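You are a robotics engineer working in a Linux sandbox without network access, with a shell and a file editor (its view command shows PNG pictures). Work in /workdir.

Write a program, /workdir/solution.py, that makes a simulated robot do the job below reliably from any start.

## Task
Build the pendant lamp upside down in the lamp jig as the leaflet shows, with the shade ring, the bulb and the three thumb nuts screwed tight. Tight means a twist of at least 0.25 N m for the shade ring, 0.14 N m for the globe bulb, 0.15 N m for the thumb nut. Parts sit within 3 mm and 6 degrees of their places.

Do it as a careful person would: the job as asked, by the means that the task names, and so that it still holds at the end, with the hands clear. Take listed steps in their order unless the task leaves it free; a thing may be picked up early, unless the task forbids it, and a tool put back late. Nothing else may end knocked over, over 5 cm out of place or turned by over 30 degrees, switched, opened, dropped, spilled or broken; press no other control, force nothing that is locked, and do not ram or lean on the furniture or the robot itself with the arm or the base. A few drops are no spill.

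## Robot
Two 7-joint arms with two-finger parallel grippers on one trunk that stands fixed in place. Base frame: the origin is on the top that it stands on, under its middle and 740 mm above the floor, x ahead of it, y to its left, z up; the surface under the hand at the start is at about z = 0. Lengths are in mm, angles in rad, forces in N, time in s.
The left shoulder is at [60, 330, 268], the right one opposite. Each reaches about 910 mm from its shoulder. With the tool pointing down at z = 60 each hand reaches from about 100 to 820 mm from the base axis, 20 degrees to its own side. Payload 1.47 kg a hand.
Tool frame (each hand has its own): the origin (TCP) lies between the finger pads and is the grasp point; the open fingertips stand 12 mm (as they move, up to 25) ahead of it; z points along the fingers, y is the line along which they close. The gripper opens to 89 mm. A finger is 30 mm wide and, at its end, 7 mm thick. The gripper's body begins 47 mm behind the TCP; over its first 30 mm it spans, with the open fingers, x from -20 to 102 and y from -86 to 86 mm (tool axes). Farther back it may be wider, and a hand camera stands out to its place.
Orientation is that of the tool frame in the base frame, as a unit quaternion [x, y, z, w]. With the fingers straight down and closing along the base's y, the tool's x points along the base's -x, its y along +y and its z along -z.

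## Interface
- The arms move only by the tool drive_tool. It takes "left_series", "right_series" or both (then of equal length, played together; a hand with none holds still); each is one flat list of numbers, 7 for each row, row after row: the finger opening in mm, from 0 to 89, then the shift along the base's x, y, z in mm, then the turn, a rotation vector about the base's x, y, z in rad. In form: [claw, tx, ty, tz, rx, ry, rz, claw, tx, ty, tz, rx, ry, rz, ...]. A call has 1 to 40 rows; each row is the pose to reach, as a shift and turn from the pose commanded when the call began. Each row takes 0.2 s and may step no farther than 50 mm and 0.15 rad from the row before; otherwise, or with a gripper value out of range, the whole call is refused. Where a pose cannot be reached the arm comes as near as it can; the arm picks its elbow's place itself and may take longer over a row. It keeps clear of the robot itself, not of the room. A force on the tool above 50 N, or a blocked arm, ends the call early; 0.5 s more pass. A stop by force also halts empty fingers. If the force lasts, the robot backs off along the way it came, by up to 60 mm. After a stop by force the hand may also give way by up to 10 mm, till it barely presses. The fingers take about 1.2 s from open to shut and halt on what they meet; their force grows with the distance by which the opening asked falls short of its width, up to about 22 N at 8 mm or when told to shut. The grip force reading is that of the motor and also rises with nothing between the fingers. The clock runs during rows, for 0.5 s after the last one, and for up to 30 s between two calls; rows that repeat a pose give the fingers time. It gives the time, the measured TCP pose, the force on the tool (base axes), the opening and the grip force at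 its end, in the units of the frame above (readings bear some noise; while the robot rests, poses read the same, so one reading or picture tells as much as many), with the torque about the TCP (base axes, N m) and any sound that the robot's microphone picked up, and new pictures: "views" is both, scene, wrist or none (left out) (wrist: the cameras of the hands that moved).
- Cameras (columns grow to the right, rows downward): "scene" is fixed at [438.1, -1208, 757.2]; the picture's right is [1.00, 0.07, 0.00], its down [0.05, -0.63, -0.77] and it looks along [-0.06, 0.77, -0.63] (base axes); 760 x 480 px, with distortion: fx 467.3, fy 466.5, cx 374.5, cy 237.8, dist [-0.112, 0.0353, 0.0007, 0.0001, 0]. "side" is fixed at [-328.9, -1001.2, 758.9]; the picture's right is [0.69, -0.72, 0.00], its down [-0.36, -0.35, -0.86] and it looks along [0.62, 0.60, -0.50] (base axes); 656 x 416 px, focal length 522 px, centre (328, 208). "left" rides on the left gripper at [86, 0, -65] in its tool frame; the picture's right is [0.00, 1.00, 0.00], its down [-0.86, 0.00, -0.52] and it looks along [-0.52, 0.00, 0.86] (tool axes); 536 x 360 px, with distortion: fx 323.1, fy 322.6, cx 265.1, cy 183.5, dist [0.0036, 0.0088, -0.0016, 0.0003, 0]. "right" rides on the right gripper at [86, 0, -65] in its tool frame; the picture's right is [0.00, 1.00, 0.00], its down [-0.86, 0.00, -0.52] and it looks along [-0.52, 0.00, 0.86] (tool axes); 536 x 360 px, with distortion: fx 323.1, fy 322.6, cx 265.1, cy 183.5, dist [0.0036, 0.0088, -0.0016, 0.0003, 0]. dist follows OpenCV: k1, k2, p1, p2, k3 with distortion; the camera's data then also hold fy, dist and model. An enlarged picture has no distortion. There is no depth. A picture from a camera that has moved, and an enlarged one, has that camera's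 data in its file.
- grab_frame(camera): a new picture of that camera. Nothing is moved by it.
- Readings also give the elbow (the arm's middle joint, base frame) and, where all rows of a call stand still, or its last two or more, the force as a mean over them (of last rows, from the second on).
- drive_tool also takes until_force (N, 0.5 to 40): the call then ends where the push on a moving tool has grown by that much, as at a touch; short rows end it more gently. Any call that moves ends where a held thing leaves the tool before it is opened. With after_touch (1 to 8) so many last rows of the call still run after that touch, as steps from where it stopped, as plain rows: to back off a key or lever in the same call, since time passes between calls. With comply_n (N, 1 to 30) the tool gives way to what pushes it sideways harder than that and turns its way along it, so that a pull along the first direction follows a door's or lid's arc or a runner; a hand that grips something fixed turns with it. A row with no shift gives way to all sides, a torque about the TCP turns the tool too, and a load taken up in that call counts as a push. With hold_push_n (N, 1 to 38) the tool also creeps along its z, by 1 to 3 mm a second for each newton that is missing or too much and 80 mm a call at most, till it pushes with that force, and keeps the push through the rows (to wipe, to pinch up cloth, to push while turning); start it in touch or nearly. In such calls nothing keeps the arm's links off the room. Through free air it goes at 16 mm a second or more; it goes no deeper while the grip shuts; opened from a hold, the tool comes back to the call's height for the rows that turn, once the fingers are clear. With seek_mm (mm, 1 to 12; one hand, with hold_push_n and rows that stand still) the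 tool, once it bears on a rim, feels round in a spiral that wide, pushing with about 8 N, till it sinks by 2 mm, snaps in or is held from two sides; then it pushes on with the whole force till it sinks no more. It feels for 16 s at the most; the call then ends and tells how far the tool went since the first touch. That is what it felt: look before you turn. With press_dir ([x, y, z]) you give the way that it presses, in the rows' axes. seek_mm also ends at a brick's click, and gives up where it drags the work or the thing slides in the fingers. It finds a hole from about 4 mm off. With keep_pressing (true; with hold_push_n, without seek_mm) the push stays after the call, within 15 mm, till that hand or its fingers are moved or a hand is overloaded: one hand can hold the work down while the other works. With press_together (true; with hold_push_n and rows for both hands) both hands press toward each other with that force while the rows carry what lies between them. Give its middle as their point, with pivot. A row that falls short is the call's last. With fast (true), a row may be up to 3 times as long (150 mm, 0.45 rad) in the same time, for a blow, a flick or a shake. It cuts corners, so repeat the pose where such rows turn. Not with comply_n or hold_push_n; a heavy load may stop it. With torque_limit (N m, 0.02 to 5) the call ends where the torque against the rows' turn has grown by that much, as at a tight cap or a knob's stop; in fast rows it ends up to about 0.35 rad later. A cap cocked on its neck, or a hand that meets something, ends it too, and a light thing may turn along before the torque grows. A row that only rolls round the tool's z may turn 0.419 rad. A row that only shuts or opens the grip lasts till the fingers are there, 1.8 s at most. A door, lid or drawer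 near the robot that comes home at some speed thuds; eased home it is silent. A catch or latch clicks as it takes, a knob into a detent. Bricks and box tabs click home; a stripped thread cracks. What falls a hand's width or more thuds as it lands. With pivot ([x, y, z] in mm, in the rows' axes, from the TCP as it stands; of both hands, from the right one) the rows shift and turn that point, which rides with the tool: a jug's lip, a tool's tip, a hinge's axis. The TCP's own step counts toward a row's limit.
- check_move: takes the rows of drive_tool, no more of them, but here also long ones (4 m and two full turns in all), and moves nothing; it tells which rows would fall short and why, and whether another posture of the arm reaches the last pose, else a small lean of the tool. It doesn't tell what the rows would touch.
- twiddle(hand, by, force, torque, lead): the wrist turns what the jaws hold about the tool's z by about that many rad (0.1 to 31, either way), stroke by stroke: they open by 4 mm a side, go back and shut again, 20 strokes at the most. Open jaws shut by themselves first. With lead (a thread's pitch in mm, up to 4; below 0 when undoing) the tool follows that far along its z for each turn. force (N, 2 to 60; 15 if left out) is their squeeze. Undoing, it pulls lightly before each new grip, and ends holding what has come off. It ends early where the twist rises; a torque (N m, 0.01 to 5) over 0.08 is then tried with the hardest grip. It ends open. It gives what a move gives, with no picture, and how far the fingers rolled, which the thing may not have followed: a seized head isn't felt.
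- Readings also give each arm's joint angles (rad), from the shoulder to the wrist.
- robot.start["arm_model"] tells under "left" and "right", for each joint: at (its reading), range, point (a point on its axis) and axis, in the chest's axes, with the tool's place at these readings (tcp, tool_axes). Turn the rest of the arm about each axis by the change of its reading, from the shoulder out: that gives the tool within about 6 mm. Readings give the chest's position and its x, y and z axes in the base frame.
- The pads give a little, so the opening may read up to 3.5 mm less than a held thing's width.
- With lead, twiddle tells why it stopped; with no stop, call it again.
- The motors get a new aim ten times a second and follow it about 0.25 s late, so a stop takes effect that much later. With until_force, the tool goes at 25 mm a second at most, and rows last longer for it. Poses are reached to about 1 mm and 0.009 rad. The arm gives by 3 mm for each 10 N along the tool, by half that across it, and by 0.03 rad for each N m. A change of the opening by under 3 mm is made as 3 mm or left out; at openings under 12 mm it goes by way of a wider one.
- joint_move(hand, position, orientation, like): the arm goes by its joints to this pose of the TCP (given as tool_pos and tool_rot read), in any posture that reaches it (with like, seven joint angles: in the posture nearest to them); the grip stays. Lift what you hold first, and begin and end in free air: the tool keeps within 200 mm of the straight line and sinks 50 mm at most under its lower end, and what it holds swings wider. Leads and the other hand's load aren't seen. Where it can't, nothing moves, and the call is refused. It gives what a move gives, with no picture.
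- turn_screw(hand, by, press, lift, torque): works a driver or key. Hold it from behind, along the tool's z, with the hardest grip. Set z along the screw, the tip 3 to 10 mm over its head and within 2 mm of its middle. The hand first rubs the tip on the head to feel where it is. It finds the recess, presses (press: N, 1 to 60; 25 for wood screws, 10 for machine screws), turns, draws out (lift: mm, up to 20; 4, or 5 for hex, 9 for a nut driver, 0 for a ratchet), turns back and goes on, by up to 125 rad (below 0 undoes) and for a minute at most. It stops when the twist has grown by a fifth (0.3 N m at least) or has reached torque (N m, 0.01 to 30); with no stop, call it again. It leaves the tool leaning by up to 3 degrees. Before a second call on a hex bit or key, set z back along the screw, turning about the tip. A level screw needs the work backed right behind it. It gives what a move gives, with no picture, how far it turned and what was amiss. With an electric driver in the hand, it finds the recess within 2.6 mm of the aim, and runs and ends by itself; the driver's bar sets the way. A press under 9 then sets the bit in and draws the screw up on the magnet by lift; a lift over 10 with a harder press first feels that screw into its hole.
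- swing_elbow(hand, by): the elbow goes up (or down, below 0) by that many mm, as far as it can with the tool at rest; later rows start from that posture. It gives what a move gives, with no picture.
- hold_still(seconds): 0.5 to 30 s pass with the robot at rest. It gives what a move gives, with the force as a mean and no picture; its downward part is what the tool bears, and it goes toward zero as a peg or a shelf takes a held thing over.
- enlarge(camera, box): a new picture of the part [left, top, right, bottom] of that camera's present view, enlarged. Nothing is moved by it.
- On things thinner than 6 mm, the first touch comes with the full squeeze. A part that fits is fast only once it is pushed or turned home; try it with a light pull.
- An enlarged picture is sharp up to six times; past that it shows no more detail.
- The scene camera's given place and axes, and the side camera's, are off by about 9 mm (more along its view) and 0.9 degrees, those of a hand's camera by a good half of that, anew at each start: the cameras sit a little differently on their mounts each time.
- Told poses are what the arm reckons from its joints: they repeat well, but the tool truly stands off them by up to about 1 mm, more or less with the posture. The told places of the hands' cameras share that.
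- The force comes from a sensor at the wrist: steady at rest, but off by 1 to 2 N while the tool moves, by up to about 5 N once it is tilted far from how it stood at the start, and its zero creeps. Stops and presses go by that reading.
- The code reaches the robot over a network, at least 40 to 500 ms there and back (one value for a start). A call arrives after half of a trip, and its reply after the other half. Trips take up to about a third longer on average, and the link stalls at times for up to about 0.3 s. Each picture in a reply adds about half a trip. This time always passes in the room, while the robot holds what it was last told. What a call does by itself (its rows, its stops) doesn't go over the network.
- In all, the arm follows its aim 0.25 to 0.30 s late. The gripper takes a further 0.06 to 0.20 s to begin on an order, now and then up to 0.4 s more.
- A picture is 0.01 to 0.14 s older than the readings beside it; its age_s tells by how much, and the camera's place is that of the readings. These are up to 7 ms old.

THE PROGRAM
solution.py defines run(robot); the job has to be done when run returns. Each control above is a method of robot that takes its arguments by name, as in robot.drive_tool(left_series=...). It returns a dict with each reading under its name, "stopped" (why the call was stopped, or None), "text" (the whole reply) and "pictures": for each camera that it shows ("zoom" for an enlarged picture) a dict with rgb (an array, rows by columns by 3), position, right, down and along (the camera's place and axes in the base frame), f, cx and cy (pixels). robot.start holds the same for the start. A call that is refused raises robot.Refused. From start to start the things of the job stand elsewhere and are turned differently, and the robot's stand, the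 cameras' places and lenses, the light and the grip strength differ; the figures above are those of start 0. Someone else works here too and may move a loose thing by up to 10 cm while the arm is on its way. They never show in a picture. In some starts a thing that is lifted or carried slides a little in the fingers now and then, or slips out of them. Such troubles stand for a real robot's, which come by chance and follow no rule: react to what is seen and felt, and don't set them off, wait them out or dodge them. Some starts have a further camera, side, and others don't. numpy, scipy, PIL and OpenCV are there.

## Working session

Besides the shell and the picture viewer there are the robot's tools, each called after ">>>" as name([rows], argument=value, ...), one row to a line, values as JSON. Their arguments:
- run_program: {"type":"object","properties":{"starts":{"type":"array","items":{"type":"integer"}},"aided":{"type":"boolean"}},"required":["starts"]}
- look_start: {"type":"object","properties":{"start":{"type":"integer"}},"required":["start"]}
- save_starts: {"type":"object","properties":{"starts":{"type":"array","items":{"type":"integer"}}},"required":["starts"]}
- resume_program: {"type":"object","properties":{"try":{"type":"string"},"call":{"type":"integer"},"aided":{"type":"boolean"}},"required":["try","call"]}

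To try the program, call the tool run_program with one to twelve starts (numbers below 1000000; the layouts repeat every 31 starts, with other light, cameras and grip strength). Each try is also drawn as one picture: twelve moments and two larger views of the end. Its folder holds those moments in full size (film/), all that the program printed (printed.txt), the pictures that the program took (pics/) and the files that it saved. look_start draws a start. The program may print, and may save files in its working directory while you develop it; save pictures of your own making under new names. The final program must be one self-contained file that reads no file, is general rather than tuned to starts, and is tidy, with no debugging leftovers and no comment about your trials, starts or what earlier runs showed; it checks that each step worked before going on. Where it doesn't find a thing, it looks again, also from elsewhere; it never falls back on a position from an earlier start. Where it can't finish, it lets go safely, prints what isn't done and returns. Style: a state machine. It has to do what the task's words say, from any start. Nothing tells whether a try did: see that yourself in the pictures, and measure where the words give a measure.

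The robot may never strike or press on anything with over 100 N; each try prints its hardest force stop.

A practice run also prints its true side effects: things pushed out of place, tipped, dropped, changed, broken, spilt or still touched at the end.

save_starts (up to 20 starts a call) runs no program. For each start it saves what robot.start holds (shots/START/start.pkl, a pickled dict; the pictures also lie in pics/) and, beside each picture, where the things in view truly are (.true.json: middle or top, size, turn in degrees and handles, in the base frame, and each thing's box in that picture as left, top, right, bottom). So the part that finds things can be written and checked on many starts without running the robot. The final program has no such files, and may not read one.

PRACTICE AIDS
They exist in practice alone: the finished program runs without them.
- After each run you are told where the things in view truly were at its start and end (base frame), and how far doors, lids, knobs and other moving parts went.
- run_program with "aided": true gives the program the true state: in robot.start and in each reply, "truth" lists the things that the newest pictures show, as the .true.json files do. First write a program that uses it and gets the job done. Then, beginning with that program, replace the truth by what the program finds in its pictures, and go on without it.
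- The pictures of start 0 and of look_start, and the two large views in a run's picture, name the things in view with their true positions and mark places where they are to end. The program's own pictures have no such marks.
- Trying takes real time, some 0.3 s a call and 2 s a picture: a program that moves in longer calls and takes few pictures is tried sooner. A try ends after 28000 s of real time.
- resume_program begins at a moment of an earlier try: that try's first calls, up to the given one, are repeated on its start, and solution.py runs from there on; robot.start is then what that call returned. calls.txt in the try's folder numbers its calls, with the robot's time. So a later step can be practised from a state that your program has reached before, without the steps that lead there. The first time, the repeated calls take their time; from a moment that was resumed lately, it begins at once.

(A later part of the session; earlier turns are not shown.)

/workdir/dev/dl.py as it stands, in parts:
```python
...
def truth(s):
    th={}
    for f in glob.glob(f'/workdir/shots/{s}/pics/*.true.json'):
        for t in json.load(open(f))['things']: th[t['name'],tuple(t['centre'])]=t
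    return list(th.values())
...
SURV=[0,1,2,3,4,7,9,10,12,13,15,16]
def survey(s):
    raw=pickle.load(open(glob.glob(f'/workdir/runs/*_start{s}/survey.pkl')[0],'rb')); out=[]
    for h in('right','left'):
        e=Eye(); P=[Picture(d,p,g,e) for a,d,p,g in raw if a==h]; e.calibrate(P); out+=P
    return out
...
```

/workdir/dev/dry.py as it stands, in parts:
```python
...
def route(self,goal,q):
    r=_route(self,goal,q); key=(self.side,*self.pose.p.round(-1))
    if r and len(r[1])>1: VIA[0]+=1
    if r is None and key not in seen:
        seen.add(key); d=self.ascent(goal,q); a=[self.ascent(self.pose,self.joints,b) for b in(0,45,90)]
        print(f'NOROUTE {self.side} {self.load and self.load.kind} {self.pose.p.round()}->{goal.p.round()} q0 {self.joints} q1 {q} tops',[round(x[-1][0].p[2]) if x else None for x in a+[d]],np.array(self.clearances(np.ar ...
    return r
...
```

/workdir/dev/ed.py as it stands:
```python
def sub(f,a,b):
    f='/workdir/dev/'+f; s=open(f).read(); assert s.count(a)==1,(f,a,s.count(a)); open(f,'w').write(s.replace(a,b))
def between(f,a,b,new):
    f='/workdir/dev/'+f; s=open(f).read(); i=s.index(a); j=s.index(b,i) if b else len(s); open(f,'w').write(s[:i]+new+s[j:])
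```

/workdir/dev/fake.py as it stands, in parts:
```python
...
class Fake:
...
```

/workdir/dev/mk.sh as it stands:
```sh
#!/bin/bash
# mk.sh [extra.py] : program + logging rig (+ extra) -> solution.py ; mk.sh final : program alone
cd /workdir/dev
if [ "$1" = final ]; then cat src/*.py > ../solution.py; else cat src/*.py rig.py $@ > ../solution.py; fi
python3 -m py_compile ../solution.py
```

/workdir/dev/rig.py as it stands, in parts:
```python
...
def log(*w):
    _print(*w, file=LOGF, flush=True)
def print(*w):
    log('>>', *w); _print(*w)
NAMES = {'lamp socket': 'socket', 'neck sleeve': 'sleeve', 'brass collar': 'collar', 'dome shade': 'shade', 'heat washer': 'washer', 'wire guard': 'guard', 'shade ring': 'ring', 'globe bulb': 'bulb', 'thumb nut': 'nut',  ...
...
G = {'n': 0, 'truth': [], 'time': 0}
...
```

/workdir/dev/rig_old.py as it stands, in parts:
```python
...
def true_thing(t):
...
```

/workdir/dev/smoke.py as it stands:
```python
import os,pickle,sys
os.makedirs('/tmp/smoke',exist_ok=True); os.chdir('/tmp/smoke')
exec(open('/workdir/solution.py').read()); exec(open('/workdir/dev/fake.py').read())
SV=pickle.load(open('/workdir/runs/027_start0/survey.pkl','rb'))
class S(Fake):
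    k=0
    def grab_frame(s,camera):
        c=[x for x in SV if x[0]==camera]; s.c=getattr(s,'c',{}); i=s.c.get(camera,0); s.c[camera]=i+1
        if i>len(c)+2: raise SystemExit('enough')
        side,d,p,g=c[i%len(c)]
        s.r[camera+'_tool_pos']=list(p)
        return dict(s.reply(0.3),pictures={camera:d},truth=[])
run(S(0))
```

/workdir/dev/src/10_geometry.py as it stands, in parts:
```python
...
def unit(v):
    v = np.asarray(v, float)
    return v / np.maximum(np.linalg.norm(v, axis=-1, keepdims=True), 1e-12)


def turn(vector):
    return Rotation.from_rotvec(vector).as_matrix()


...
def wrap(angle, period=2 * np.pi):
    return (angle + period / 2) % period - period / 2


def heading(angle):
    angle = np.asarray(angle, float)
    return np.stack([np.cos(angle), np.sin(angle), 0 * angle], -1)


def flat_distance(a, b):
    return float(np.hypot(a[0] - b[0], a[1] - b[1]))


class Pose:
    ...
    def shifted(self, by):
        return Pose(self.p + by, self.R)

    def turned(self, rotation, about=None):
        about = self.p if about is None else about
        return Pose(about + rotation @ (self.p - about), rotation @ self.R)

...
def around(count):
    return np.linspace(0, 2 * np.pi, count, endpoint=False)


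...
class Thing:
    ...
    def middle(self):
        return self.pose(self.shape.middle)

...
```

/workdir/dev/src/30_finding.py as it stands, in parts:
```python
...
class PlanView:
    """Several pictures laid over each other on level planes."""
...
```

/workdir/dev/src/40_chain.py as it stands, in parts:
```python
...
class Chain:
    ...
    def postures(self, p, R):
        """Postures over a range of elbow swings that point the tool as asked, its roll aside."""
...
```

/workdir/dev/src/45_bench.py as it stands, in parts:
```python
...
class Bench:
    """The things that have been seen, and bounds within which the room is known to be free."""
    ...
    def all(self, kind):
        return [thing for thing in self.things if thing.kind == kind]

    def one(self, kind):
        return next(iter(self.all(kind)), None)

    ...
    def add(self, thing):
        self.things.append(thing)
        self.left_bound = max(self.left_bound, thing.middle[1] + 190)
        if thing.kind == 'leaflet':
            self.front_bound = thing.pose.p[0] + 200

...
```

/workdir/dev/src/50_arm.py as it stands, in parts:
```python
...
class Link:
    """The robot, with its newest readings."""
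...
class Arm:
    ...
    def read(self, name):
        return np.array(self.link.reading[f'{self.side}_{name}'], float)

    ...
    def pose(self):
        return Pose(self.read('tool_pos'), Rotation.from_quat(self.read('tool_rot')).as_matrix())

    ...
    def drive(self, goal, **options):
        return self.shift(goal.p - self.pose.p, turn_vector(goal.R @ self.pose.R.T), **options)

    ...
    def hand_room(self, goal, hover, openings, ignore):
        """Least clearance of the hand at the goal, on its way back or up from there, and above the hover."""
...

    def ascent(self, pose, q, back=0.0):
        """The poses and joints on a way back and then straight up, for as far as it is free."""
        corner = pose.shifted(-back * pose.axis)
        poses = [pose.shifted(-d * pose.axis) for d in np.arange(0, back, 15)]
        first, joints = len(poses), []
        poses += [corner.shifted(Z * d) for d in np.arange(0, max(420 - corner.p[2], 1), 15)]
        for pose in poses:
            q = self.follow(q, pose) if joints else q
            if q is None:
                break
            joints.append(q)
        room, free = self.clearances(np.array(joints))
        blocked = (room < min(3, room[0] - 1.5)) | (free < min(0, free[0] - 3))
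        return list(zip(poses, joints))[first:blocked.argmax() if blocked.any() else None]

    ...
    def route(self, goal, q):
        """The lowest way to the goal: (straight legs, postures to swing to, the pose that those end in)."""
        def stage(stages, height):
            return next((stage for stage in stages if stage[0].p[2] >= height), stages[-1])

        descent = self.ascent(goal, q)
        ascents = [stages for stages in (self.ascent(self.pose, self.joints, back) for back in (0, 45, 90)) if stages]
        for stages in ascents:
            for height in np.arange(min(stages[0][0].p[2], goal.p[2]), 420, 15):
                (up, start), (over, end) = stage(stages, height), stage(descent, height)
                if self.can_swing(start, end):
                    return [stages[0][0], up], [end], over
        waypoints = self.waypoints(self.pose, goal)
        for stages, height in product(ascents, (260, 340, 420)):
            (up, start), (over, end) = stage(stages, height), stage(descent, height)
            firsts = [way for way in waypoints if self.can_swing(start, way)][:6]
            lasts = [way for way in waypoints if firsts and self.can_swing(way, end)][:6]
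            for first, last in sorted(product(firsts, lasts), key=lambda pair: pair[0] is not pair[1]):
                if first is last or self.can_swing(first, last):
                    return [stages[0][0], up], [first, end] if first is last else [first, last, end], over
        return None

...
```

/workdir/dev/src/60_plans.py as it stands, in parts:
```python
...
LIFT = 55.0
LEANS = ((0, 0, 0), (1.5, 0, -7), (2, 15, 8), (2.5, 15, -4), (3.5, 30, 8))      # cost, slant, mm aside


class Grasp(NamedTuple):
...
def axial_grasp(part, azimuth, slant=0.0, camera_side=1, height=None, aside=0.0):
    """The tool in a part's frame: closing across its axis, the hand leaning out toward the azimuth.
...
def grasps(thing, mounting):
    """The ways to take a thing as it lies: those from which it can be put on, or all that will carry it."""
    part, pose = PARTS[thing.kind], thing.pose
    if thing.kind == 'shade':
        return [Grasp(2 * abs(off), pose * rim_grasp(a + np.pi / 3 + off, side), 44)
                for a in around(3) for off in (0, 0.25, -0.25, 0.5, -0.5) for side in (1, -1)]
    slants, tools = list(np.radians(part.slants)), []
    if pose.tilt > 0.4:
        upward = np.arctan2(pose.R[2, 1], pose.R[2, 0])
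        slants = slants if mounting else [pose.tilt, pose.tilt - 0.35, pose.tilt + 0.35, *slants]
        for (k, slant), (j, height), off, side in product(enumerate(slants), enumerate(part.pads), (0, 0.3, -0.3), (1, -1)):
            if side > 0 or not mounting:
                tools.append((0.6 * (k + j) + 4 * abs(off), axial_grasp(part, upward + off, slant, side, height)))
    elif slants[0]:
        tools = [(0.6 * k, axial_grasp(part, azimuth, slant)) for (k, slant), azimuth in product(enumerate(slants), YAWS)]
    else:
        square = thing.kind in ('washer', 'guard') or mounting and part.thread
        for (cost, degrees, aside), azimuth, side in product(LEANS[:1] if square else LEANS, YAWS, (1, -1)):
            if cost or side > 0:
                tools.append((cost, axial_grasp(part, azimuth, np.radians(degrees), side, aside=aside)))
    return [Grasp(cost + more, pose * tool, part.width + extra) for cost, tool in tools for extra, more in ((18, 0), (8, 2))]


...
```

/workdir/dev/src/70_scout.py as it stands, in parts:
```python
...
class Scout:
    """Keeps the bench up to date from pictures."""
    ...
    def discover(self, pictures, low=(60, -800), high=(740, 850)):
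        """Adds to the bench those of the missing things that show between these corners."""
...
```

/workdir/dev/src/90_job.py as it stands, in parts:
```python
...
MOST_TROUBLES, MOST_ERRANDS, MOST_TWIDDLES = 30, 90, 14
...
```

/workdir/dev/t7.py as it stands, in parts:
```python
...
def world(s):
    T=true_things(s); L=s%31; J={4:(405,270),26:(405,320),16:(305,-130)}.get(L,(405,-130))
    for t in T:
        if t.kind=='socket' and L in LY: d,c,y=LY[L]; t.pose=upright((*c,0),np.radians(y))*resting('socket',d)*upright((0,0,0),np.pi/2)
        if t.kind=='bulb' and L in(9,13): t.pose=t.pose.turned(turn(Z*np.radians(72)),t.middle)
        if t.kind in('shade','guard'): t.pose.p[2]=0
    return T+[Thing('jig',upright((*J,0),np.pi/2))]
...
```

```bash
cd /workdir; cat > /tmp/q.py <<'E'
import sys; sys.argv=['x']
exec(open('/workdir/dev/t7.py').read())
s=15
link=Link(Fake(s)); bench=Bench(); L,R=Arm(link,'left',bench),Arm(link,'right',bench); L.other,R.other=R,L
for t in world(s): bench.add(t)
for t in bench.things: print(t.kind,t.pose.p.round(),t.middle.round(),round(np.degrees(t.pose.yaw)))
so=bench.one('socket')
for g in grasps(so,False):
    if g.cost<3:
        r=[round(R.hand_room(g.tool,g.tool.shifted(-80*g.tool.axis),(38,g.opening),ig),1) for ig in ([so],[so,bench.one('leaflet')])]
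        if max(r)>-3: print(round(g.cost,1),g.opening,g.tool.p.round(),g.tool.axis,g.tool.R[:,0],r,[len(a.postures(g.tool,[so])) for a in (L,R)])
E
python3 /tmp/q.py; (V=1 timeout 100 python3 dev/dry.py 8 2>&1 | grep -v "check\|screw" | head -40 | sed 's/  */ /g' | cut -c1-200)
```

```text
socket [ 550. -182.   27.] [ 556. -132.   23.] 173
sleeve [ 315. -146.    0.] [ 314. -146.   16.] -167
collar [ 367. -272.    0.] [ 367. -272.    6.] -90
shade [432. 283.   0.] [433. 283.  47.] -4
washer [271. -31.  15.] [271. -32.  17.] -82
guard [ 279. -580.    0.] [ 290. -583.   34.] -17
ring [313.  86.   0.] [313.  86.   7.] -109
bulb [ 209. -282.   12.] [ 249. -301.   21.] -26
nut [433.   8.   0.] [433.   8.   8.] -156
nut [ 321. -409.    0.] [ 321. -409.    8.] -106
nut [ 546. -417.    0.] [ 546. -417.    8.] 116
block [ 487. -295.    0.] [ 487. -295.   19.] -91
leaflet [ 578. -150.    0.] [ 719. -150.   97.] 0
rest [271. -31.   0.] [271. -31.   8.] -82
jig [ 405. -130.    0.] [ 405. -130.   22.] 90
0.0 56 [ 559. -111.   32.] [ 0. -0. -1.] [-0.12 -0.99  0.  ] [np.float64(-12.4), np.float64(14.0)] [11, 11]
2.0 46 [ 559. -111.   32.] [ 0. -0. -1.] [-0.12 -0.99  0.  ] [np.float64(-9.2), np.float64(14.0)] [11, 11]
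0.0 56 [ 559. -111.   32.] [ 0. -0. -1.] [ 0.12  0.99 -0.  ] [np.float64(-12.4), np.float64(14.0)] [11, 11]
2.0 46 [ 559. -111.   32.] [ 0. -0. -1.] [ 0.12  0.99 -0.  ] [np.float64(-9.2), np.float64(14.0)] [11, 11]
1.2 56 [ 562. -112.   32.] [-0.29  0.04 -0.96] [-0.15 -0.99  0.  ] [np.float64(-31.1), np.float64(14.0)] [0, 11]
1.2 56 [ 562. -112.   32.] [-0.29  0.04 -0.96] [ 0.15  0.99 -0.  ] [np.float64(-31.1), np.float64(14.0)] [0, 11]
1.2 56 [ 555. -111.   32.] [ 0.29 -0.03 -0.96] [-0.1 -1.   0. ] [np.float64(-7.0), np.float64(14.0)] [11, 9]
1.2 56 [ 555. -111.   32.] [ 0.29 -0.03 -0.96] [ 0.1  1.  -0. ] [np.float64(-7.0), np.float64(14.0)] [11, 11]
0.6 56 [560. -99.  31.] [ 0. -0. -1.] [-0.12 -0.99  0.  ] [np.float64(-14.2), np.float64(14.0)] [11, 11]
2.6 46 [560. -99.  31.] [ 0. -0. -1.] [-0.12 -0.99  0.  ] [np.float64(-11.0), np.float64(14.0)] [11, 11]
0.6 56 [560. -99.  31.] [ 0. -0. -1.] [ 0.12  0.99 -0.  ] [np.float64(-14.2), np.float64(14.0)] [11, 11]
2.6 46 [560. -99.  31.] [ 0. -0. -1.] [ 0.12  0.99 -0.  ] [np.float64(-11.0), np.float64(14.0)] [11, 11]
1.8 56 [ 563. -100.   31.] [-0.29  0.04 -0.96] [-0.15 -0.99  0.  ] [np.float64(-32.9), np.float64(14.0)] [0, 11]
1.8 56 [ 563. -100.   31.] [-0.29  0.04 -0.96] [ 0.15  0.99 -0.  ] [np.float64(-32.9), np.float64(14.0)] [0, 11]
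1.8 56 [557. -99.  31.] [ 0.29 -0.03 -0.96] [-0.1 -1.   0. ] [np.float64(-8.8), np.float64(14.0)] [11, 9]
1.8 56 [557. -99.  31.] [ 0.29 -0.03 -0.96] [ 0.1  1.  -0. ] [np.float64(-8.8), np.float64(14.0)] [11, 11]
1.2 56 [ 557. -125.   33.] [ 0. -0. -1.] [-0.12 -0.99  0.  ] [np.float64(-10.3), np.float64(14.0)] [11, 11]
1.2 56 [ 557. -125.   33.] [ 0. -0. -1.] [ 0.12  0.99 -0.  ] [np.float64(-10.3), np.float64(14.0)] [11, 11]
2.4 56 [ 560. -125.   33.] [-0.29  0.04 -0.96] [-0.15 -0.99  0.  ] [np.float64(-29.0), np.float64(14.0)] [0, 11]
2.4 56 [ 560. -125.   33.] [-0.29  0.04 -0.96] [ 0.15  0.99 -0.  ] [np.float64(-29.0), np.float64(14.0)] [0, 11]
2.4 56 [ 554. -125.   33.] [ 0.29 -0.03 -0.96] [-0.1 -1.   0. ] [np.float64(-4.9), np.float64(14.0)] [11, 9]
2.4 56 [ 554. -125.   33.] [ 0.29 -0.03 -0.96] [ 0.1  1.  -0. ] [np.float64(-4.9), np.float64(14.0)] [11, 11]
0.6 56 [ 559. -107.   32.] [-0.04 -0.34 -0.94] [-0.11 -0.93  0.34] [np.float64(-15.0), np.float64(14.0)] [11, 11]
2.6 46 [ 559. -107.   32.] [-0.04 -0.34 -0.94] [-0.11 -0.93  0.34] [np.float64(-11.8), np.float64(14.0)] [11, 11]
0.6 56 [ 559. -107.   32.] [-0.04 -0.34 -0.94] [ 0.11  0.93 -0.34] [np.float64(-15.0), np.float64(14.0)] [11, 11]
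2.6 46 [ 559. -107.   32.] [-0.04 -0.34 -0.94] [ 0.11  0.93 -0.34] [np.float64(-11.8), np.float64(14.0)] [11, 11]
1.8 56 [ 562. -108.   31.] [-0.32 -0.3  -0.9 ] [-0.04 -0.94  0.33] [np.float64(-34.8), np.float64(14.0)] [11, 11]
1.8 56 [ 562. -108.   31.] [-0.32 -0.3  -0.9 ] [ 0.04  0.94 -0.33] [np.float64(-34.8), np.float64(14.0)] [11, 11]
1.8 56 [ 556. -107.   31.] [ 0.24 -0.37 -0.9 ] [-0.19 -0.92  0.33] [np.float64(-9.9), np.float64(14.0)] [11, 8]
1.8 56 [ 556. -107.   31.] [ 0.24 -0.37 -0.9 ] [ 0.19  0.92 -0.33] [np.float64(-9.9), np.float64(14.0)] [11, 11]
1.2 56 [560. -96.  30.] [-0.04 -0.34 -0.94] [-0.11 -0.93  0.34] [np.float64(-16.8), np.float64(14.0)] [11, 11]
1.2 56 [560. -96.  30.] [-0.04 -0.34 -0.94] [ 0.11  0.93 -0.34] [np.float64(-16.8), np.float64(14.0)] [11, 11]
1.8 56 [ 557. -121.   33.] [-0.04 -0.34 -0.94] [-0.11 -0.93  0.34] [np.float64(-12.9), np.float64(14.0)] [11, 11]
1.8 56 [ 557. -121.   33.] [-0.04 -0.34 -0.94] [ 0.11  0.93 -0.34] [np.float64(-12.9), np.float64(14.0)] [11, 11]
1.2 56 [ 558. -115.   32.] [ 0.04  0.34 -0.94] [-0.11 -0.93 -0.34] [np.float64(-12.4), np.float64(13.3)] [11, 11]
1.2 56 [ 558. -115.   32.] [ 0.04  0.34 -0.94] [0.11 0.93 0.34] [np.float64(-12.4), np.float64(14.0)] [11, 11]
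2.4 56 [ 561. -115.   31.] [-0.22  0.38 -0.9 ] [-0.24 -0.92 -0.32] [np.float64(-29.2), np.float64(14.0)] [0, 11]
2.4 56 [ 561. -115.   31.] [-0.22  0.38 -0.9 ] [0.24 0.92 0.32] [np.float64(-29.2), np.float64(14.0)] [0, 11]
2.4 56 [ 555. -115.   31.] [ 0.31  0.31 -0.9 ] [ 0.01 -0.95 -0.32] [np.float64(-8.3), np.float64(6.5)] [11, 13]
2.4 56 [ 555. -115.   31.] [ 0.31  0.31 -0.9 ] [-0.01  0.95  0.32] [np.float64(-8.3), np.float64(14.0)] [11, 12]
1.8 56 [ 560. -103.   30.] [ 0.04  0.34 -0.94] [-0.11 -0.93 -0.34] [np.float64(-14.2), np.float64(14.0)] [11, 11]
1.8 56 [ 560. -103.   30.] [ 0.04  0.34 -0.94] [0.11 0.93 0.34] [np.float64(-14.2), np.float64(14.0)] [11, 11]
2.4 56 [ 556. -129.   33.] [ 0.04  0.34 -0.94] [-0.11 -0.93 -0.34] [np.float64(-10.3), np.float64(13.5)] [0, 11]
2.4 56 [ 556. -129.   33.] [ 0.04  0.34 -0.94] [0.11 0.93 0.34] [np.float64(-10.3), np.float64(14.0)] [0, 11]
1.8 56 [ 560. -102.   28.] [-0.1  -0.79 -0.6 ] [-0.07 -0.6   0.8 ] [np.float64(-28.7), np.float64(14.0)] [11, 11]
2.4 56 [561. -91.  27.] [-0.1  -0.79 -0.6 ] [-0.07 -0.6   0.8 ] [np.float64(-30.5), np.float64(14.0)] [11, 11]
2.4 56 [ 560. -102.   26.] [-0.11 -0.87 -0.48] [-0.06 -0.48  0.87] [np.float64(-32.7), np.float64(14.0)] [10, 11]
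```

View /workdir/shots/15/pics/000_scene.png

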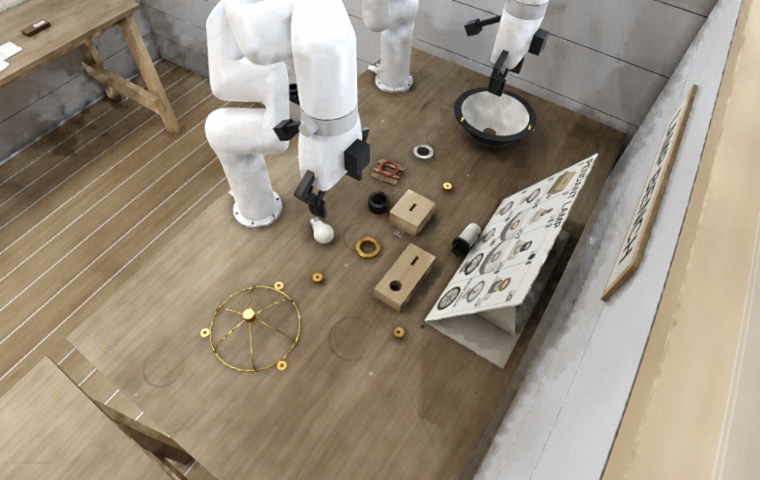

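```bash
cd /workdir; python3 - <<'E'
exec(open('/workdir/dev/ed.py').read())
f='src/60_plans.py'
sub(f,"      # cost, slant, mm aside\n","      # cost, slant, mm aside\nROLLS = ((0, 0), (0.3, 0), (-0.3, 0), (0.55, 6), (-0.55, 6))                    # rad about a lying part, mm less deep\n")
sub(f,"""        for (k, slant), (j, height), off, side in product(enumerate(slants), enumerate(part.pads), (0, 0.3, -0.3), (1, -1)):
            if side > 0 or not mounting:
                tools.append((0.6 * (k + j) + 4 * abs(off), axial_grasp(part, upward + off, slant, side, height)))
""","""        for (k, slant), (j, height), (roll, less), side in product(enumerate(slants), enumerate(part.pads), ROLLS, (1, -1)):
            if not mounting or side > 0 and not less:
                tool = axial_grasp(part, upward + roll, slant, side, height)
                tools.append((0.6 * (k + j) + 4 * abs(roll), tool.shifted(-less * tool.axis)))
""")
E
(timeout 200 python3 -u dev/dry.py 15 2>&1 | cut -c1-200) & (V=1 timeout 70 python3 -u dev/dry.py 8 2>&1 | grep -v "check\|screw" | head -34 | tail -14| sed 's/  */ /g' | cut -c1-200); wait
```

```text
START 15
The lamp is built.
15 errands 15 sim 809 cpu 27 via [2] barred [0, 0]
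 set_aside ('right', 'bulb', array([ 391.02, -324.57, 12.11]), array([ 249., -174., 74.]), array([ 1.86, -0.73, -1. , 2.9 , -1.07, 1.15, -0.6 ]))
 approach ('right', 'bulb', None, array([ 372., -344., 105.]), array([ 0.05, -0.12, 0.04, 2.54, -0.26, 1.01, -0.53]))
NOROUTE right None [ 372. -344. 105.]->[ 296. -422. 72.] q0 [ 0.05 -0.12 0.04 2.54 -0.26 1.01 -0.53] q1 [-0.89 0.64 -0.43 2.61 -1.97 -1.22 -0.18] tops [120, None, None, 417] [[4.0, 84.0], [45.0, 45.0]
 approach ('right', 'bulb', array([ 358.7 , -312. , 12.11]), array([ 372., -344., 105.]), array([ 0.05, -0.12, 0.04, 2.54, -0.26, 1.01, -0.53]))
 approach ('right', 'bulb', array([ 358.7 , -312. , 12.11]), array([ 372., -344., 105.]), array([ 0.05, -0.12, 0.04, 2.54, -0.26, 1.01, -0.53]))
 approach ('right', 'bulb', array([ 358.7 , -312. , 12.11]), array([ 372., -344., 105.]), array([ 0.05, -0.12, 0.04, 2.54, -0.26, 1.01, -0.53]))
 approach ('right', 'bulb', array([ 358.7 , -312. , 12.11]), array([ 372., -344., 105.]), array([ 0.05, -0.12, 0.04, 2.54, -0.26, 1.01, -0.53]))
 approach ('right', 'bulb', array([ 358.7 , -312. , 12.11]), array([ 372., -344., 105.]), array([ 0.05, -0.12, 0.04, 2.54, -0.26, 1.01, -0.53]))
 approach ('right', 'bulb', array([ 358.7 , -312. , 12.11]), array([ 372., -344., 105.]), array([ 0.05, -0.12, 0.04, 2.54, -0.26, 1.01, -0.53]))
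 approach ('right', 'bulb', array([ 358.7 , -312. , 12.11]), array([ 372., -344., 105.]), array([ 0.05, -0.12, 0.04, 2.54, -0.26, 1.01, -0.53]))
 approach ('right', 'bulb', array([ 358.7 , -312. , 12.11]), array([ 372., -344., 105.]), array([ 0.05, -0.12, 0.04, 2.54, -0.26, 1.01, -0.53]))
 approach ('right', 'bulb', array([ 358.7 , -312. , 12.11]), array([ 372., -344., 105.]), array([ 0.05, -0.12, 0.04, 2.54, -0.26, 1.01, -0.53]))
 approach ('right', 'bulb', array([ 358.7 , -312. , 12.11]), array([ 372., -344., 105.]), array([ 0.05, -0.12, 0.04, 2.54, -0.26, 1.01, -0.53]))
 approach ('right', 'bulb', array([ 358.7 , -312. , 12.11]), array([ 372., -344., 105.]), array([ 0.05, -0.12, 0.04, 2.54, -0.26, 1.01, -0.53]))
```

```bash
cd /workdir; python3 - <<'E'
exec(open('/workdir/dev/ed.py').read())
f='src/50_arm.py'
between(f,"    def ascent(self","        first, joints =",'''    def ascent(self, pose, q, aside=0 * Z):
        """The poses and joints on a way aside and then straight up, for as far as it is free."""
        corner = pose.shifted(aside)
        poses = [pose.shifted(d * unit(aside)) for d in np.arange(0, np.linalg.norm(aside), 15)]
''')
sub(f,'''        descent = self.ascent(goal, q)
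        ascents = [stages for stages in (self.ascent(self.pose, self.joints, back) for back in (0, 45, 90)) if stages]
''','''        def ways_up(asides):
            return [stages for stages in (self.ascent(self.pose, self.joints, aside) for aside in asides) if stages]

        descent, ascents = self.ascent(goal, q), ways_up(np.outer((0, 45, 90), -self.pose.axis))
        if all(stages[-1][0].p[2] < 240 for stages in ascents):
            ascents += sorted(ways_up(60 * heading(around(8))), key=lambda stages: -len(stages))[:3]
''')
sub('dry.py',"self.ascent(self.pose,self.joints,b) for b in(0,45,90)","self.ascent(self.pose,self.joints,-b*self.pose.axis) for b in(0,45,90)")
E
cat > dev/var.py <<'E'
MOST_TROUBLES = 7; MOST_ERRANDS = 34
_letgo = Arm.let_go
def let_go(self, opening):
    if G.get('state') == 'insert' and self.load is not None and self.load.kind == 'bulb' and int(self.link.robot.start['left_tool_pos'][0] * 10) % 2:
        log('   PRETURN'); self.drive(self.pose.turned(turn(Z * -0.6), self.load.pose.p).shifted(-0.3 * Z), until_force=4)
    _letgo(self, opening)
Arm.let_go = let_go
E
(timeout 300 python3 -u dev/dry.py 8 2>&1 | cut -c1-200) & (dev/mk.sh var.py; timeout 250 python3 dev/smoke.py | tail -5; tail -12 /tmp/smoke/log.txt | cut -c1-200); wait
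```

```text
GRIP: the fingers have missed the socket
  #43 65.5 driveF r p[392.8,-411.6,80.9] F[0.0,0.0,0.0] M[0.0,0.0,0.0] g56.0 
  #44 66.4 drive r p[392.8,-411.6,80.9] F[0.0,0.0,0.0] M[0.0,0.0,0.0] g29.0 
>> GRIP: the fingers have missed the socket
RECOVER t=66.4 real=33 
  #45 67.3 drive r p[392.8,-411.6,80.9] F[0.0,0.0,0.0] M[0.0,0.0,0.0] g56.0 
  #46 68.6 drive r p[437.7,-440.7,140.3] F[0.0,0.0,0.0] M[0.0,0.0,0.0] g56.0 
SEARCH t=68.6 real=33 
  #47 69.5 drive r p[437.7,-440.7,140.3] F[0.0,0.0,0.0] M[0.0,0.0,0.0] g88.8 
  #48 71.4 joint r p[386.4,-408.0,330.0] F[0.0,0.0,0.0] M[0.0,0.0,0.0] g88.8 
  #49 74.7 joint r p[386.4,-408.0,330.0] F[0.0,0.0,0.0] M[0.0,0.0,0.0] g88.8 
  #51 77.6 joint r p[386.4,-408.0,330.0] F[0.0,0.0,0.0] M[0.0,0.0,0.0] g88.8 
  #53 80.6 joint r p[386.4,-408.0,330.0] F[0.0,0.0,0.0] M[0.0,0.0,0.0] g88.8 
START 8
NOROUTE right None [ 372. -344.  105.]->[ 296. -422.   72.] q0 [ 0.05 -0.12  0.04  2.54 -0.26  1.01 -0.53] q1 [-0.89  0.64 -0.43  2.61 -1.97 -1.22 -0.18] tops [120, None, None, 417] [[4.0, 84.0], [45.
The lamp is built.
8 errands 19 sim 901 cpu 38 via [2] barred [0, 1]enough
```

```bash
cd /workdir; cat > dev/t9.py <<'E'
exec(open('/workdir/dev/dl.py').read())
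for s in [int(a) for a in sys.argv[1:]] or SURV:
    P=survey(s); t0=time.time(); T=truth(s); b=Bench(); b.shoulders=[np.array([60,330,268.]),np.array([60,-330,268.])]; sc=Scout(b,None); sc.discover(P); out=[]
    for t in b.things:
        tt=[x for x in T if NAMES.get(x['name'])==t.kind]
        if t.kind=='jig': out.append(f'jig {t.pose.p.round(1)} {np.degrees(t.pose.yaw):.1f}')
        if not tt: continue
        if t.kind in('leaflet','guard'): x=true_thing(tt[0]); e=x.pose.p-t.pose.p; e=abs(e[0]) if t.kind=='leaflet' else np.hypot(*e[:2])
        else: e=min(flat_distance(x['centre'],t.pose((0,0,t.shape.hull[:,2].max()/2))) for x in tt)
        if e>2 or t.kind in('socket','leaflet'): out.append(f'{t.kind} {e:.1f}'+(f" tilt {np.degrees(t.pose.tilt):.0f}/{tt[0]['tilt']} y{wrap(np.degrees(t.pose.yaw)-tt[0]['yaw'],180):.0f}" if t.kind=='socket' else ''))
    print(s,f'{time.time()-t0:.0f}s',sc.missing,' | '.join(out),flush=True)
E
python3 dev/t9.py 0 1 2 3 4 7 > /tmp/a.txt & python3 dev/t9.py 9 10 12 13 15 16 > /tmp/b.txt; wait; cat /tmp/a.txt /tmp/b.txt
```

```text
0 29s [] leaflet 1.5 | jig [ 405.4 -129.3   -0.6] 89.9 | socket 0.5 tilt 0/0 y25
1 58s [] leaflet 1.7 | jig [ 404.9 -129.3   -0. ] 90.2 | socket 1.4 tilt 0/0 y-3
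2 56s [] leaflet 5.6 | guard 3.6 | block 2.7 | jig [ 404.9 -130.2   -0.9] 90.1 | bulb 2.4 | socket 0.6 tilt 0/0 y-3
3 29s [] leaflet 1.1 | jig [ 405.9 -130.6    0.6] 90.0 | socket 1.3 tilt 0/0 y-31
4 38s [] leaflet 0.0 | shade 2.1 | jig [405.1 270.5   0.6] 90.0 | socket 804.6 tilt 95/0 y2
7 31s [] leaflet 0.0 | jig [ 405.1 -129.6    0.3] 90.2 | socket 0.7 tilt 0/0 y-89
9 58s [] leaflet 0.3 | jig [ 405.7 -129.9    0.2] 89.9 | sleeve 2.1 | socket 0.4 tilt 57/55 y0
10 64s [] leaflet 2.1 | block 2.5 | jig [ 406.5 -130.3    0.1] 89.7 | socket 1.7 tilt 94/94 y-1 | washer 2.8 | rest 2.7
12 36s [] leaflet 0.9 | jig [ 406.  -128.5   -3. ] 90.4 | socket 0.5 tilt 0/0 y0 | rest 2.2
13 49s [] leaflet 5.2 | guard 3.3 | jig [ 404.9 -131.2    0.6] 90.0 | socket 1.9 tilt 46/46 y-3
15 55s [] leaflet 2.0 | jig [ 405.  -129.3   -1. ] 90.0 | socket 1.5 tilt 95/95 y1
16 29s [] leaflet 0.9 | jig [ 305.3 -130.8   -0.1] 90.3 | socket 1.0 tilt 0/0 y-23
```

```bash
cd /workdir; cat > /tmp/q.py <<'E'
exec(open('/workdir/dev/dl.py').read())
s=int(sys.argv[1]); P=survey(s); T=truth(s); b=Bench(); b.shoulders=[np.array([60,330,268.]),np.array([60,-330,268.])]; sc=Scout(b,None)
_f=fit_resting
def fit_resting(t,p,o,*a):
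    t0=time.time(); m=t.middle; q=_f(t,p,o,*a); print('  ',t.kind,m.round(),round(np.degrees(t.pose.tilt)),round(q,2),round(time.time()-t0,1)); return q
_c=PlanView.candidates
def cand(s,k,a):
    t0=time.time(); r=_c(s,k,a); print(k,round(time.time()-t0,1),[round(float(x[0]),2) for x in r[:8]]); return r
PlanView.candidates=cand
sc.discover(P); print([(x['name'],x['centre']) for x in T if x['name']=='lamp socket'])
E
python3 /tmp/q.py 4 > /tmp/a.txt & python3 /tmp/q.py 10 > /tmp/b.txt; wait; cat /tmp/a.txt; grep -A12 "^socket" /tmp/b.txt; grep -v "^  " /tmp/b.txt
```

```text
leaflet 2.2 [0.86, 0.62, 0.48, 0.35, 0.35, 0.34, 0.3, 0.21]
   leaflet [719. 258.  97.] 0 0.55 0.3
shade 2.2 [0.53, 0.34, 0.29, 0.22, 0.22, 0.22, 0.22, 0.22]
   shade [422. 695.  47.] 0 0.63 0.4
guard 1.2 [0.66, 0.35, 0.35, 0.33, 0.27, 0.27, 0.27, 0.26]
   guard [ 437. -200.   34.] 0 0.46 1.7
block 0.7 [0.64, 0.49, 0.39, 0.27, 0.26, 0.25, 0.25, 0.25]
   block [484.  92.  19.] 0 0.5 0.2
jig 0.6 [0.87, 0.51, 0.5, 0.5, 0.25, 0.24, 0.24, 0.24]
   jig [404. 270.  22.] 0 0.66 0.2
bulb 1.3 [0.8, 0.64, 0.58, 0.53, 0.52, 0.51, 0.5, 0.49]
   bulb [250. 226.  21.] 78 0.62 0.3
sleeve 0.2 [0.73, 0.32, 0.2, 0.2, 0.2, 0.19, 0.17, 0.17]
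   sleeve [249. 482.  16.] 0 0.59 0.5
collar 0.1 [0.79, 0.16, 0.15, 0.15, 0.15, 0.15, 0.12]
   collar [152. 258.   6.] 0 0.67 0.5
ring 0.2 [0.86, 0.28, 0.25, 0.23, 0.22, 0.22, 0.2, 0.19]
   ring [518. 270.   7.] 0 0.68 0.4
socket 10.2 [0.49, 0.46, 0.43, 0.41, 0.41, 0.39, 0.38, 0.37]
   socket [560. 782.  22.] 95 0.51 0.3
   socket [166.  76.  22.] 98 0.25 7.6
washer 0.3 [0.9, 0.67]
   washer [419. 408.  17.] 0 0.61 0.6
rest 1.6 [0.27, 0.25, 0.25, 0.24, 0.23, 0.23, 0.22, 0.22]
   rest [ 72. 224.   8.] 0 0.11 0.5
   rest [490. 846.   8.] 0 0.0 0.0
   rest [382. 118.   8.] 0 0.06 0.4
   rest [  60. -224.    8.] 0 0.08 0.5
   rest [420. 408.   8.] 0 0.6 0.4
nut 0.2 [0.87, 0.81, 0.81, 0.48, 0.47, 0.45, 0.4, 0.4]
   nut [344. 278.   8.] 0 0.64 0.3
nut 0.1 [0.87, 0.81, 0.81, 0.48, 0.47, 0.45, 0.4, 0.4]
   nut [340. 216.   8.] 0 0.64 0.2
nut 0.0 [0.87, 0.81, 0.81, 0.48, 0.47, 0.45, 0.4, 0.4]
   nut [552.  94.   8.] 0 0.65 0.3
[('lamp socket', [166.0, 77.0, 51.0])]
socket 10.3 [0.37, 0.35, 0.35, 0.34, 0.32, 0.31, 0.31, 0.3]
   socket [ 506. -192.   22.] 95 0.21 7.8
   socket [ 520. -200.   22.] 94 0.49 6.1
   socket [ 514. -196.   35.] 62 0.3 2.8
   socket [ 510. -202.   42.] 47 0.29 2.3
   socket [434.  38.  22.] 95 0.18 0.5
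   socket [440.  32.  35.] 26 0.25 1.3
   socket [442.  44.  35.] 34 0.23 1.3
   socket [442.  42.  42.] 11 0.23 0.8
   socket [ 509. -192.   51.] 0 0.21 1.0
washer 0.3 [0.86, 0.35, 0.32]
   washer [265. -98.  17.] 0 0.61 0.5
rest 1.1 [0.28, 0.26, 0.25, 0.21, 0.21, 0.21, 0.2, 0.2]
leaflet 2.1 [0.72, 0.51, 0.4, 0.37, 0.37, 0.29, 0.29, 0.27]
shade 2.0 [0.75, 0.38, 0.38, 0.37, 0.24, 0.24, 0.24, 0.24]
guard 1.2 [0.69, 0.36, 0.35, 0.34, 0.24, 0.24, 0.23, 0.23]
block 0.7 [0.65, 0.45, 0.38, 0.26, 0.25, 0.25, 0.24, 0.23]
jig 0.6 [0.83, 0.5, 0.47, 0.29, 0.25, 0.25, 0.25, 0.24]
bulb 1.3 [0.81, 0.54, 0.53, 0.53, 0.48, 0.47, 0.46, 0.43]
sleeve 0.2 [0.67, 0.22, 0.21, 0.12]
collar 0.2 [0.81, 0.17, 0.15, 0.15, 0.15, 0.14, 0.14, 0.13]
ring 0.1 [0.87, 0.26, 0.23, 0.21, 0.2, 0.19, 0.17, 0.15]
socket 10.3 [0.37, 0.35, 0.35, 0.34, 0.32, 0.31, 0.31, 0.3]
washer 0.3 [0.86, 0.35, 0.32]
rest 1.1 [0.28, 0.26, 0.25, 0.21, 0.21, 0.21, 0.2, 0.2]
nut 0.1 [0.78, 0.65, 0.6, 0.56, 0.52, 0.48, 0.4, 0.38]
nut 0.0 [0.78, 0.65, 0.6, 0.56, 0.52, 0.48, 0.4, 0.38]
nut 0.0 [0.78, 0.65, 0.6, 0.56, 0.52, 0.48, 0.4, 0.38]
[('lamp socket', [527.0, -205.0, 23.0])]
```

```bash
cd /workdir && wc -l dev/src/*.py && cat dev/src/30_finding.py
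```

```text
  263 dev/src/10_geometry.py
   59 dev/src/15_shapes.py
  153 dev/src/20_picture.py
   60 dev/src/25_mount.py
  157 dev/src/30_finding.py
  114 dev/src/40_chain.py
   72 dev/src/45_bench.py
  350 dev/src/50_arm.py
  241 dev/src/60_plans.py
  103 dev/src/70_scout.py
  340 dev/src/90_job.py
 1912 total


# ---------------------------------------------------------------------------
# Finding things: patches of colour in a plan view, then a fit of the edges
# ---------------------------------------------------------------------------

GOOD_FIT, FAIR_FIT, SURE_FIT = 0.3, 0.36, 0.5


def resting(kind, degrees=0, height=0):
    """The pose of a thing that rests on a level surface, leaning toward x by this much."""
    pose = Pose(R=turn(Y * np.radians(degrees)))
    hull = pose(SHAPES[kind].hull)
    return pose.shifted((height - hull[:, 2].min()) * Z - pose(SHAPES[kind].middle) * (degrees > 0) * (X + Y))


class Looks:
    """Patches are (colour, point on the thing, radius); rests are the poses in which the thing may be met."""

    def __init__(self, patches, rests, period=0.0, first_yaw=0.0):
        self.patches, self.rests, self.period, self.first_yaw = patches, rests, period, first_yaw


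def tube_looks(kind, colour, *more_rests):
    height = SHAPES[kind].hull[:, 2].max()
    return Looks([(colour, (0, 0, height), 60)], [resting(kind), *more_rests])


LYING = {'socket': 95, 'bulb': 79}
LOOKS = {
    'leaflet': Looks([('white', (0, y, 6), 60) for y in (-200, -70, 70, 200)], [Pose()], 1.2, -0.6),
    'shade': Looks([('black', (0, 0, 79.5), 140)] + [('gold', stud + 88 * Z, 12) for stud in STUDS], [Pose()], 2 * np.pi / 3),
    'guard': Looks([('gold', (0, 0, KNOB_TOP), 25)] + [('gold', eye + 3 * Z, 25) for eye in STUDS], [Pose()], 2 * np.pi / 3),
    'block': Looks([('wood', (0, 0, 38), 100)], [Pose()], np.pi),
    'jig': Looks([('wood', (0, 0, JIG_TOP), 80)], [Pose()], np.pi),
    'bulb': Looks([('white', (0, 0, GLOBE), 32), ('white', (0, 0, 25), 22)], [resting('bulb', LYING['bulb'])]),
    'sleeve': tube_looks('sleeve', 'black'),
    'collar': tube_looks('collar', 'gold'),
    'ring': tube_looks('ring', 'white'),
    'socket': Looks([('white', (0, 0, 92), 27), ('white', (0, 0, 58), 27), ('black', (0, 0, 33), 32), ('black', (0, 0, 14), 22)],
                    [Pose(), *(resting('socket', degrees) for degrees in (LYING['socket'], 60, 47))]),
    'washer': tube_looks('washer', 'red', resting('washer', 0, 15)),
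    'rest': Looks([('wood', (0, 0, 3), 70), ('wood', (0, 0, 15), 70)], [Pose()], np.pi),
    'nut': tube_looks('nut', 'gold'),
}


class PlanView:
    """Several pictures laid over each other on level planes."""
    CELL = 2.0

    def __init__(self, pictures, low, high):
        self.pictures, self.low, self.layers = pictures, np.array([*low[:2], 0.0]), {}
        xs, ys = (np.arange(low[k], high[k], self.CELL) for k in (0, 1))
        self.points = np.stack(np.broadcast_arrays(xs[None], ys[:, None], 0.0), -1)
        self.weights = [(np.linalg.norm(self.points - p.camera.p, axis=-1) / 400).astype(np.float32) ** -4
                        * ((self.points - p.camera.p) @ p.camera.axis > 30) for p in pictures]

    def layer(self, colour, level):
        if (colour, level) not in self.layers:
            total, weight = 0, 0.002
            for picture, trust in zip(self.pictures, self.weights):
                plane = np.column_stack([X * self.CELL, Y * self.CELL, self.low + level * Z - picture.camera.p])
                both = np.dstack([picture.colours[colour] * picture.unhidden, picture.unhidden]).astype(np.float32)
                both = cv2.warpPerspective(both, picture.matrix @ picture.camera.R.T @ plane, trust.shape[::-1],
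                                           flags=cv2.INTER_LINEAR | cv2.WARP_INVERSE_MAP)
                total, weight = total + both[..., 0] * trust, weight + both[..., 1] * trust
            self.layers[colour, level] = np.float32((total + 0.001 * (colour == 'wood')) / weight)
        return self.layers[colour, level]

    def match(self, thing, patches):
        """For each place: by how much the colours inside the thing's outline exceed those just outside it."""
        reach = max(np.linalg.norm(thing.pose(point)[:2]) + radius for _, point, radius in patches)
        steps = np.arange(-int(reach / self.CELL), int(reach / self.CELL) + 1) * self.CELL
        grid, kernels = np.stack(np.broadcast_arrays(steps[None], steps[:, None], 0.0), -1), {}
        for colour, point, radius in patches:
            centre = thing.pose(point)
            near = np.linalg.norm(grid - centre * (X + Y), axis=-1) < radius
            distance = np.min([thing.distance(grid[near] + (centre[2] + up) * Z, True) for up in (-1, 8, 16, 22)], 0)
            inside, outside = (distance < 0.3) & (distance > -14), (distance > 2) & (distance < 9)
            kernel = kernels.setdefault((colour, round(centre[2])), np.zeros(near.shape, np.float32))
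            kernel[near] += (inside / max(inside.sum(), 1) - outside / max(outside.sum(), 1)) / len(patches)
        return sum(cv2.filter2D(self.layer(*key), -1, kernel) for key, kernel in kernels.items())

    def candidates(self, kind, allowed):
        """(score, pose) of the best matches, for each way in which the thing may rest."""
        looks, found = LOOKS[kind], []
        for rest in looks.rests:
            period = 2 * np.pi if rest.tilt > 0.1 else looks.period
            reach = np.linalg.norm(rest(SHAPES[kind].hull)[:, :2], axis=1).max()
            yaws = looks.first_yaw + around(int(1 + period * reach / 8)) * period / (2 * np.pi)
            scores = np.array([self.match(Thing(kind, upright((0, 0, 0), yaw) * rest), looks.patches) for yaw in yaws])
            best = scores.max(0) * allowed
            peaks = np.argwhere((best == ndimage.maximum_filter(best, 9)) & (best > 0.12))
            found += [(best[i, j], upright(self.points[i, j], yaws[scores[:, i, j].argmax()]) * rest) for i, j in peaks]
        return sorted(found, key=lambda pair: -pair[0])


def resting_freedom(thing, shift=4.0):
    """How a thing on the table may stand otherwise than was thought."""
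    if thing.pose.tilt > 0.3 and thing.kind != 'shade':
        frame = upright(thing.middle, np.arctan2(thing.pose.axis[1], thing.pose.axis[0]))
        return Freedom(frame, (shift, shift, 1.0), (0, 0.07 if thing.pose.tilt < 1.25 else 0.01, 0.1))
    return Freedom(thing.pose, (shift, shift, 0.5), (0, 0, 6 / thing.shape.extent * bool(LOOKS[thing.kind].period)))


def best_views(thing, pictures, others, count=3):
    hull = thing.pose(thing.shape.hull[::max(1, len(thing.shape.hull) // 24)])
    hull[:, 2] = np.maximum(hull[:, 2], 2)
    worth = [p.sees(hull, others).mean() / np.linalg.norm(p.camera.p - thing.middle) for p in pictures]
    return [pictures[k] for k in np.argsort(worth)[::-1][:count] if worth[k] > 0]


def turn_tab(socket, pictures, others):
    """Turns the socket about its axis to where the edges of its tab show best."""
    body, tab = (Shape(solid) for solid in socket.shape.solids)
    others = [Thing('body', socket.pose, body), *others]
    tabs = [Thing('tab', socket.pose * upright((0, 0, 0), yaw), tab) for yaw in around(10) / 2]
    fits = [fit(tab, pictures, Freedom(tab.pose, (0.4, 0.4, 0.4), (0, 0, 0.14)), others) for tab in tabs]
    socket.pose = Pose(socket.pose.p, max(fits, key=lambda found: found[1])[0].R)


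def turn_studs(shade, picture):
    """Turns the shade about its axis to where its studs cover the most gold, if any shows."""
    poses = [shade.pose * upright((0, 0, 0), yaw) for yaw in np.linspace(-np.pi / 3, np.pi / 3, 150, endpoint=False)]
    uv = picture.project([pose(np.vstack([STUDS + z * Z for z in (84, 88, 92)])) for pose in poses])
    gold = ndimage.gaussian_filter1d((sample(picture.colours['gold'], uv) * picture.contains(uv)).sum(1), 1, mode='wrap')
    if gold.max() > 1.5:
        shade.pose = poses[gold.argmax()]


def fit_resting(thing, pictures, others, shift=4.0):
    """Fits a thing on the table to the pictures that show it best; gives how well its edges show there."""
    pictures, quality = best_views(thing, pictures, others), 0.0
    if pictures:
        thing.pose, quality, _ = fit(thing, pictures, resting_freedom(thing, shift), others)
        if thing.kind == 'socket' and quality > GOOD_FIT - 0.1:
            turn_tab(thing, pictures, others)
            thing.pose, quality, _ = fit(thing, pictures, resting_freedom(thing, 1.5), others)
    return quality


def find(kind, view, allowed, others):
    """The thing of this kind that shows best in the view, apart from the others, and how well it does."""
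    rivals = [other for other in others if {kind, other.kind} != {'washer', 'rest'}]
    best, best_worth, fits = (None, 0.0), 0.6, 0
    for score, pose in view.candidates(kind, allowed):
        thing = Thing(kind, pose)
        core = np.array([thing.middle, thing.middle * (X + Y) + 2 * Z])
        if score + 0.6 < best_worth or fits == 10:
            break
        if all(other.distance(core).min() > 7 for other in rivals):
            fits += 1
            quality = fit_resting(thing, view.pictures, others)
            if quality > GOOD_FIT and score + quality > best_worth:
                best, best_worth = (thing, quality), score + quality
    return best
```

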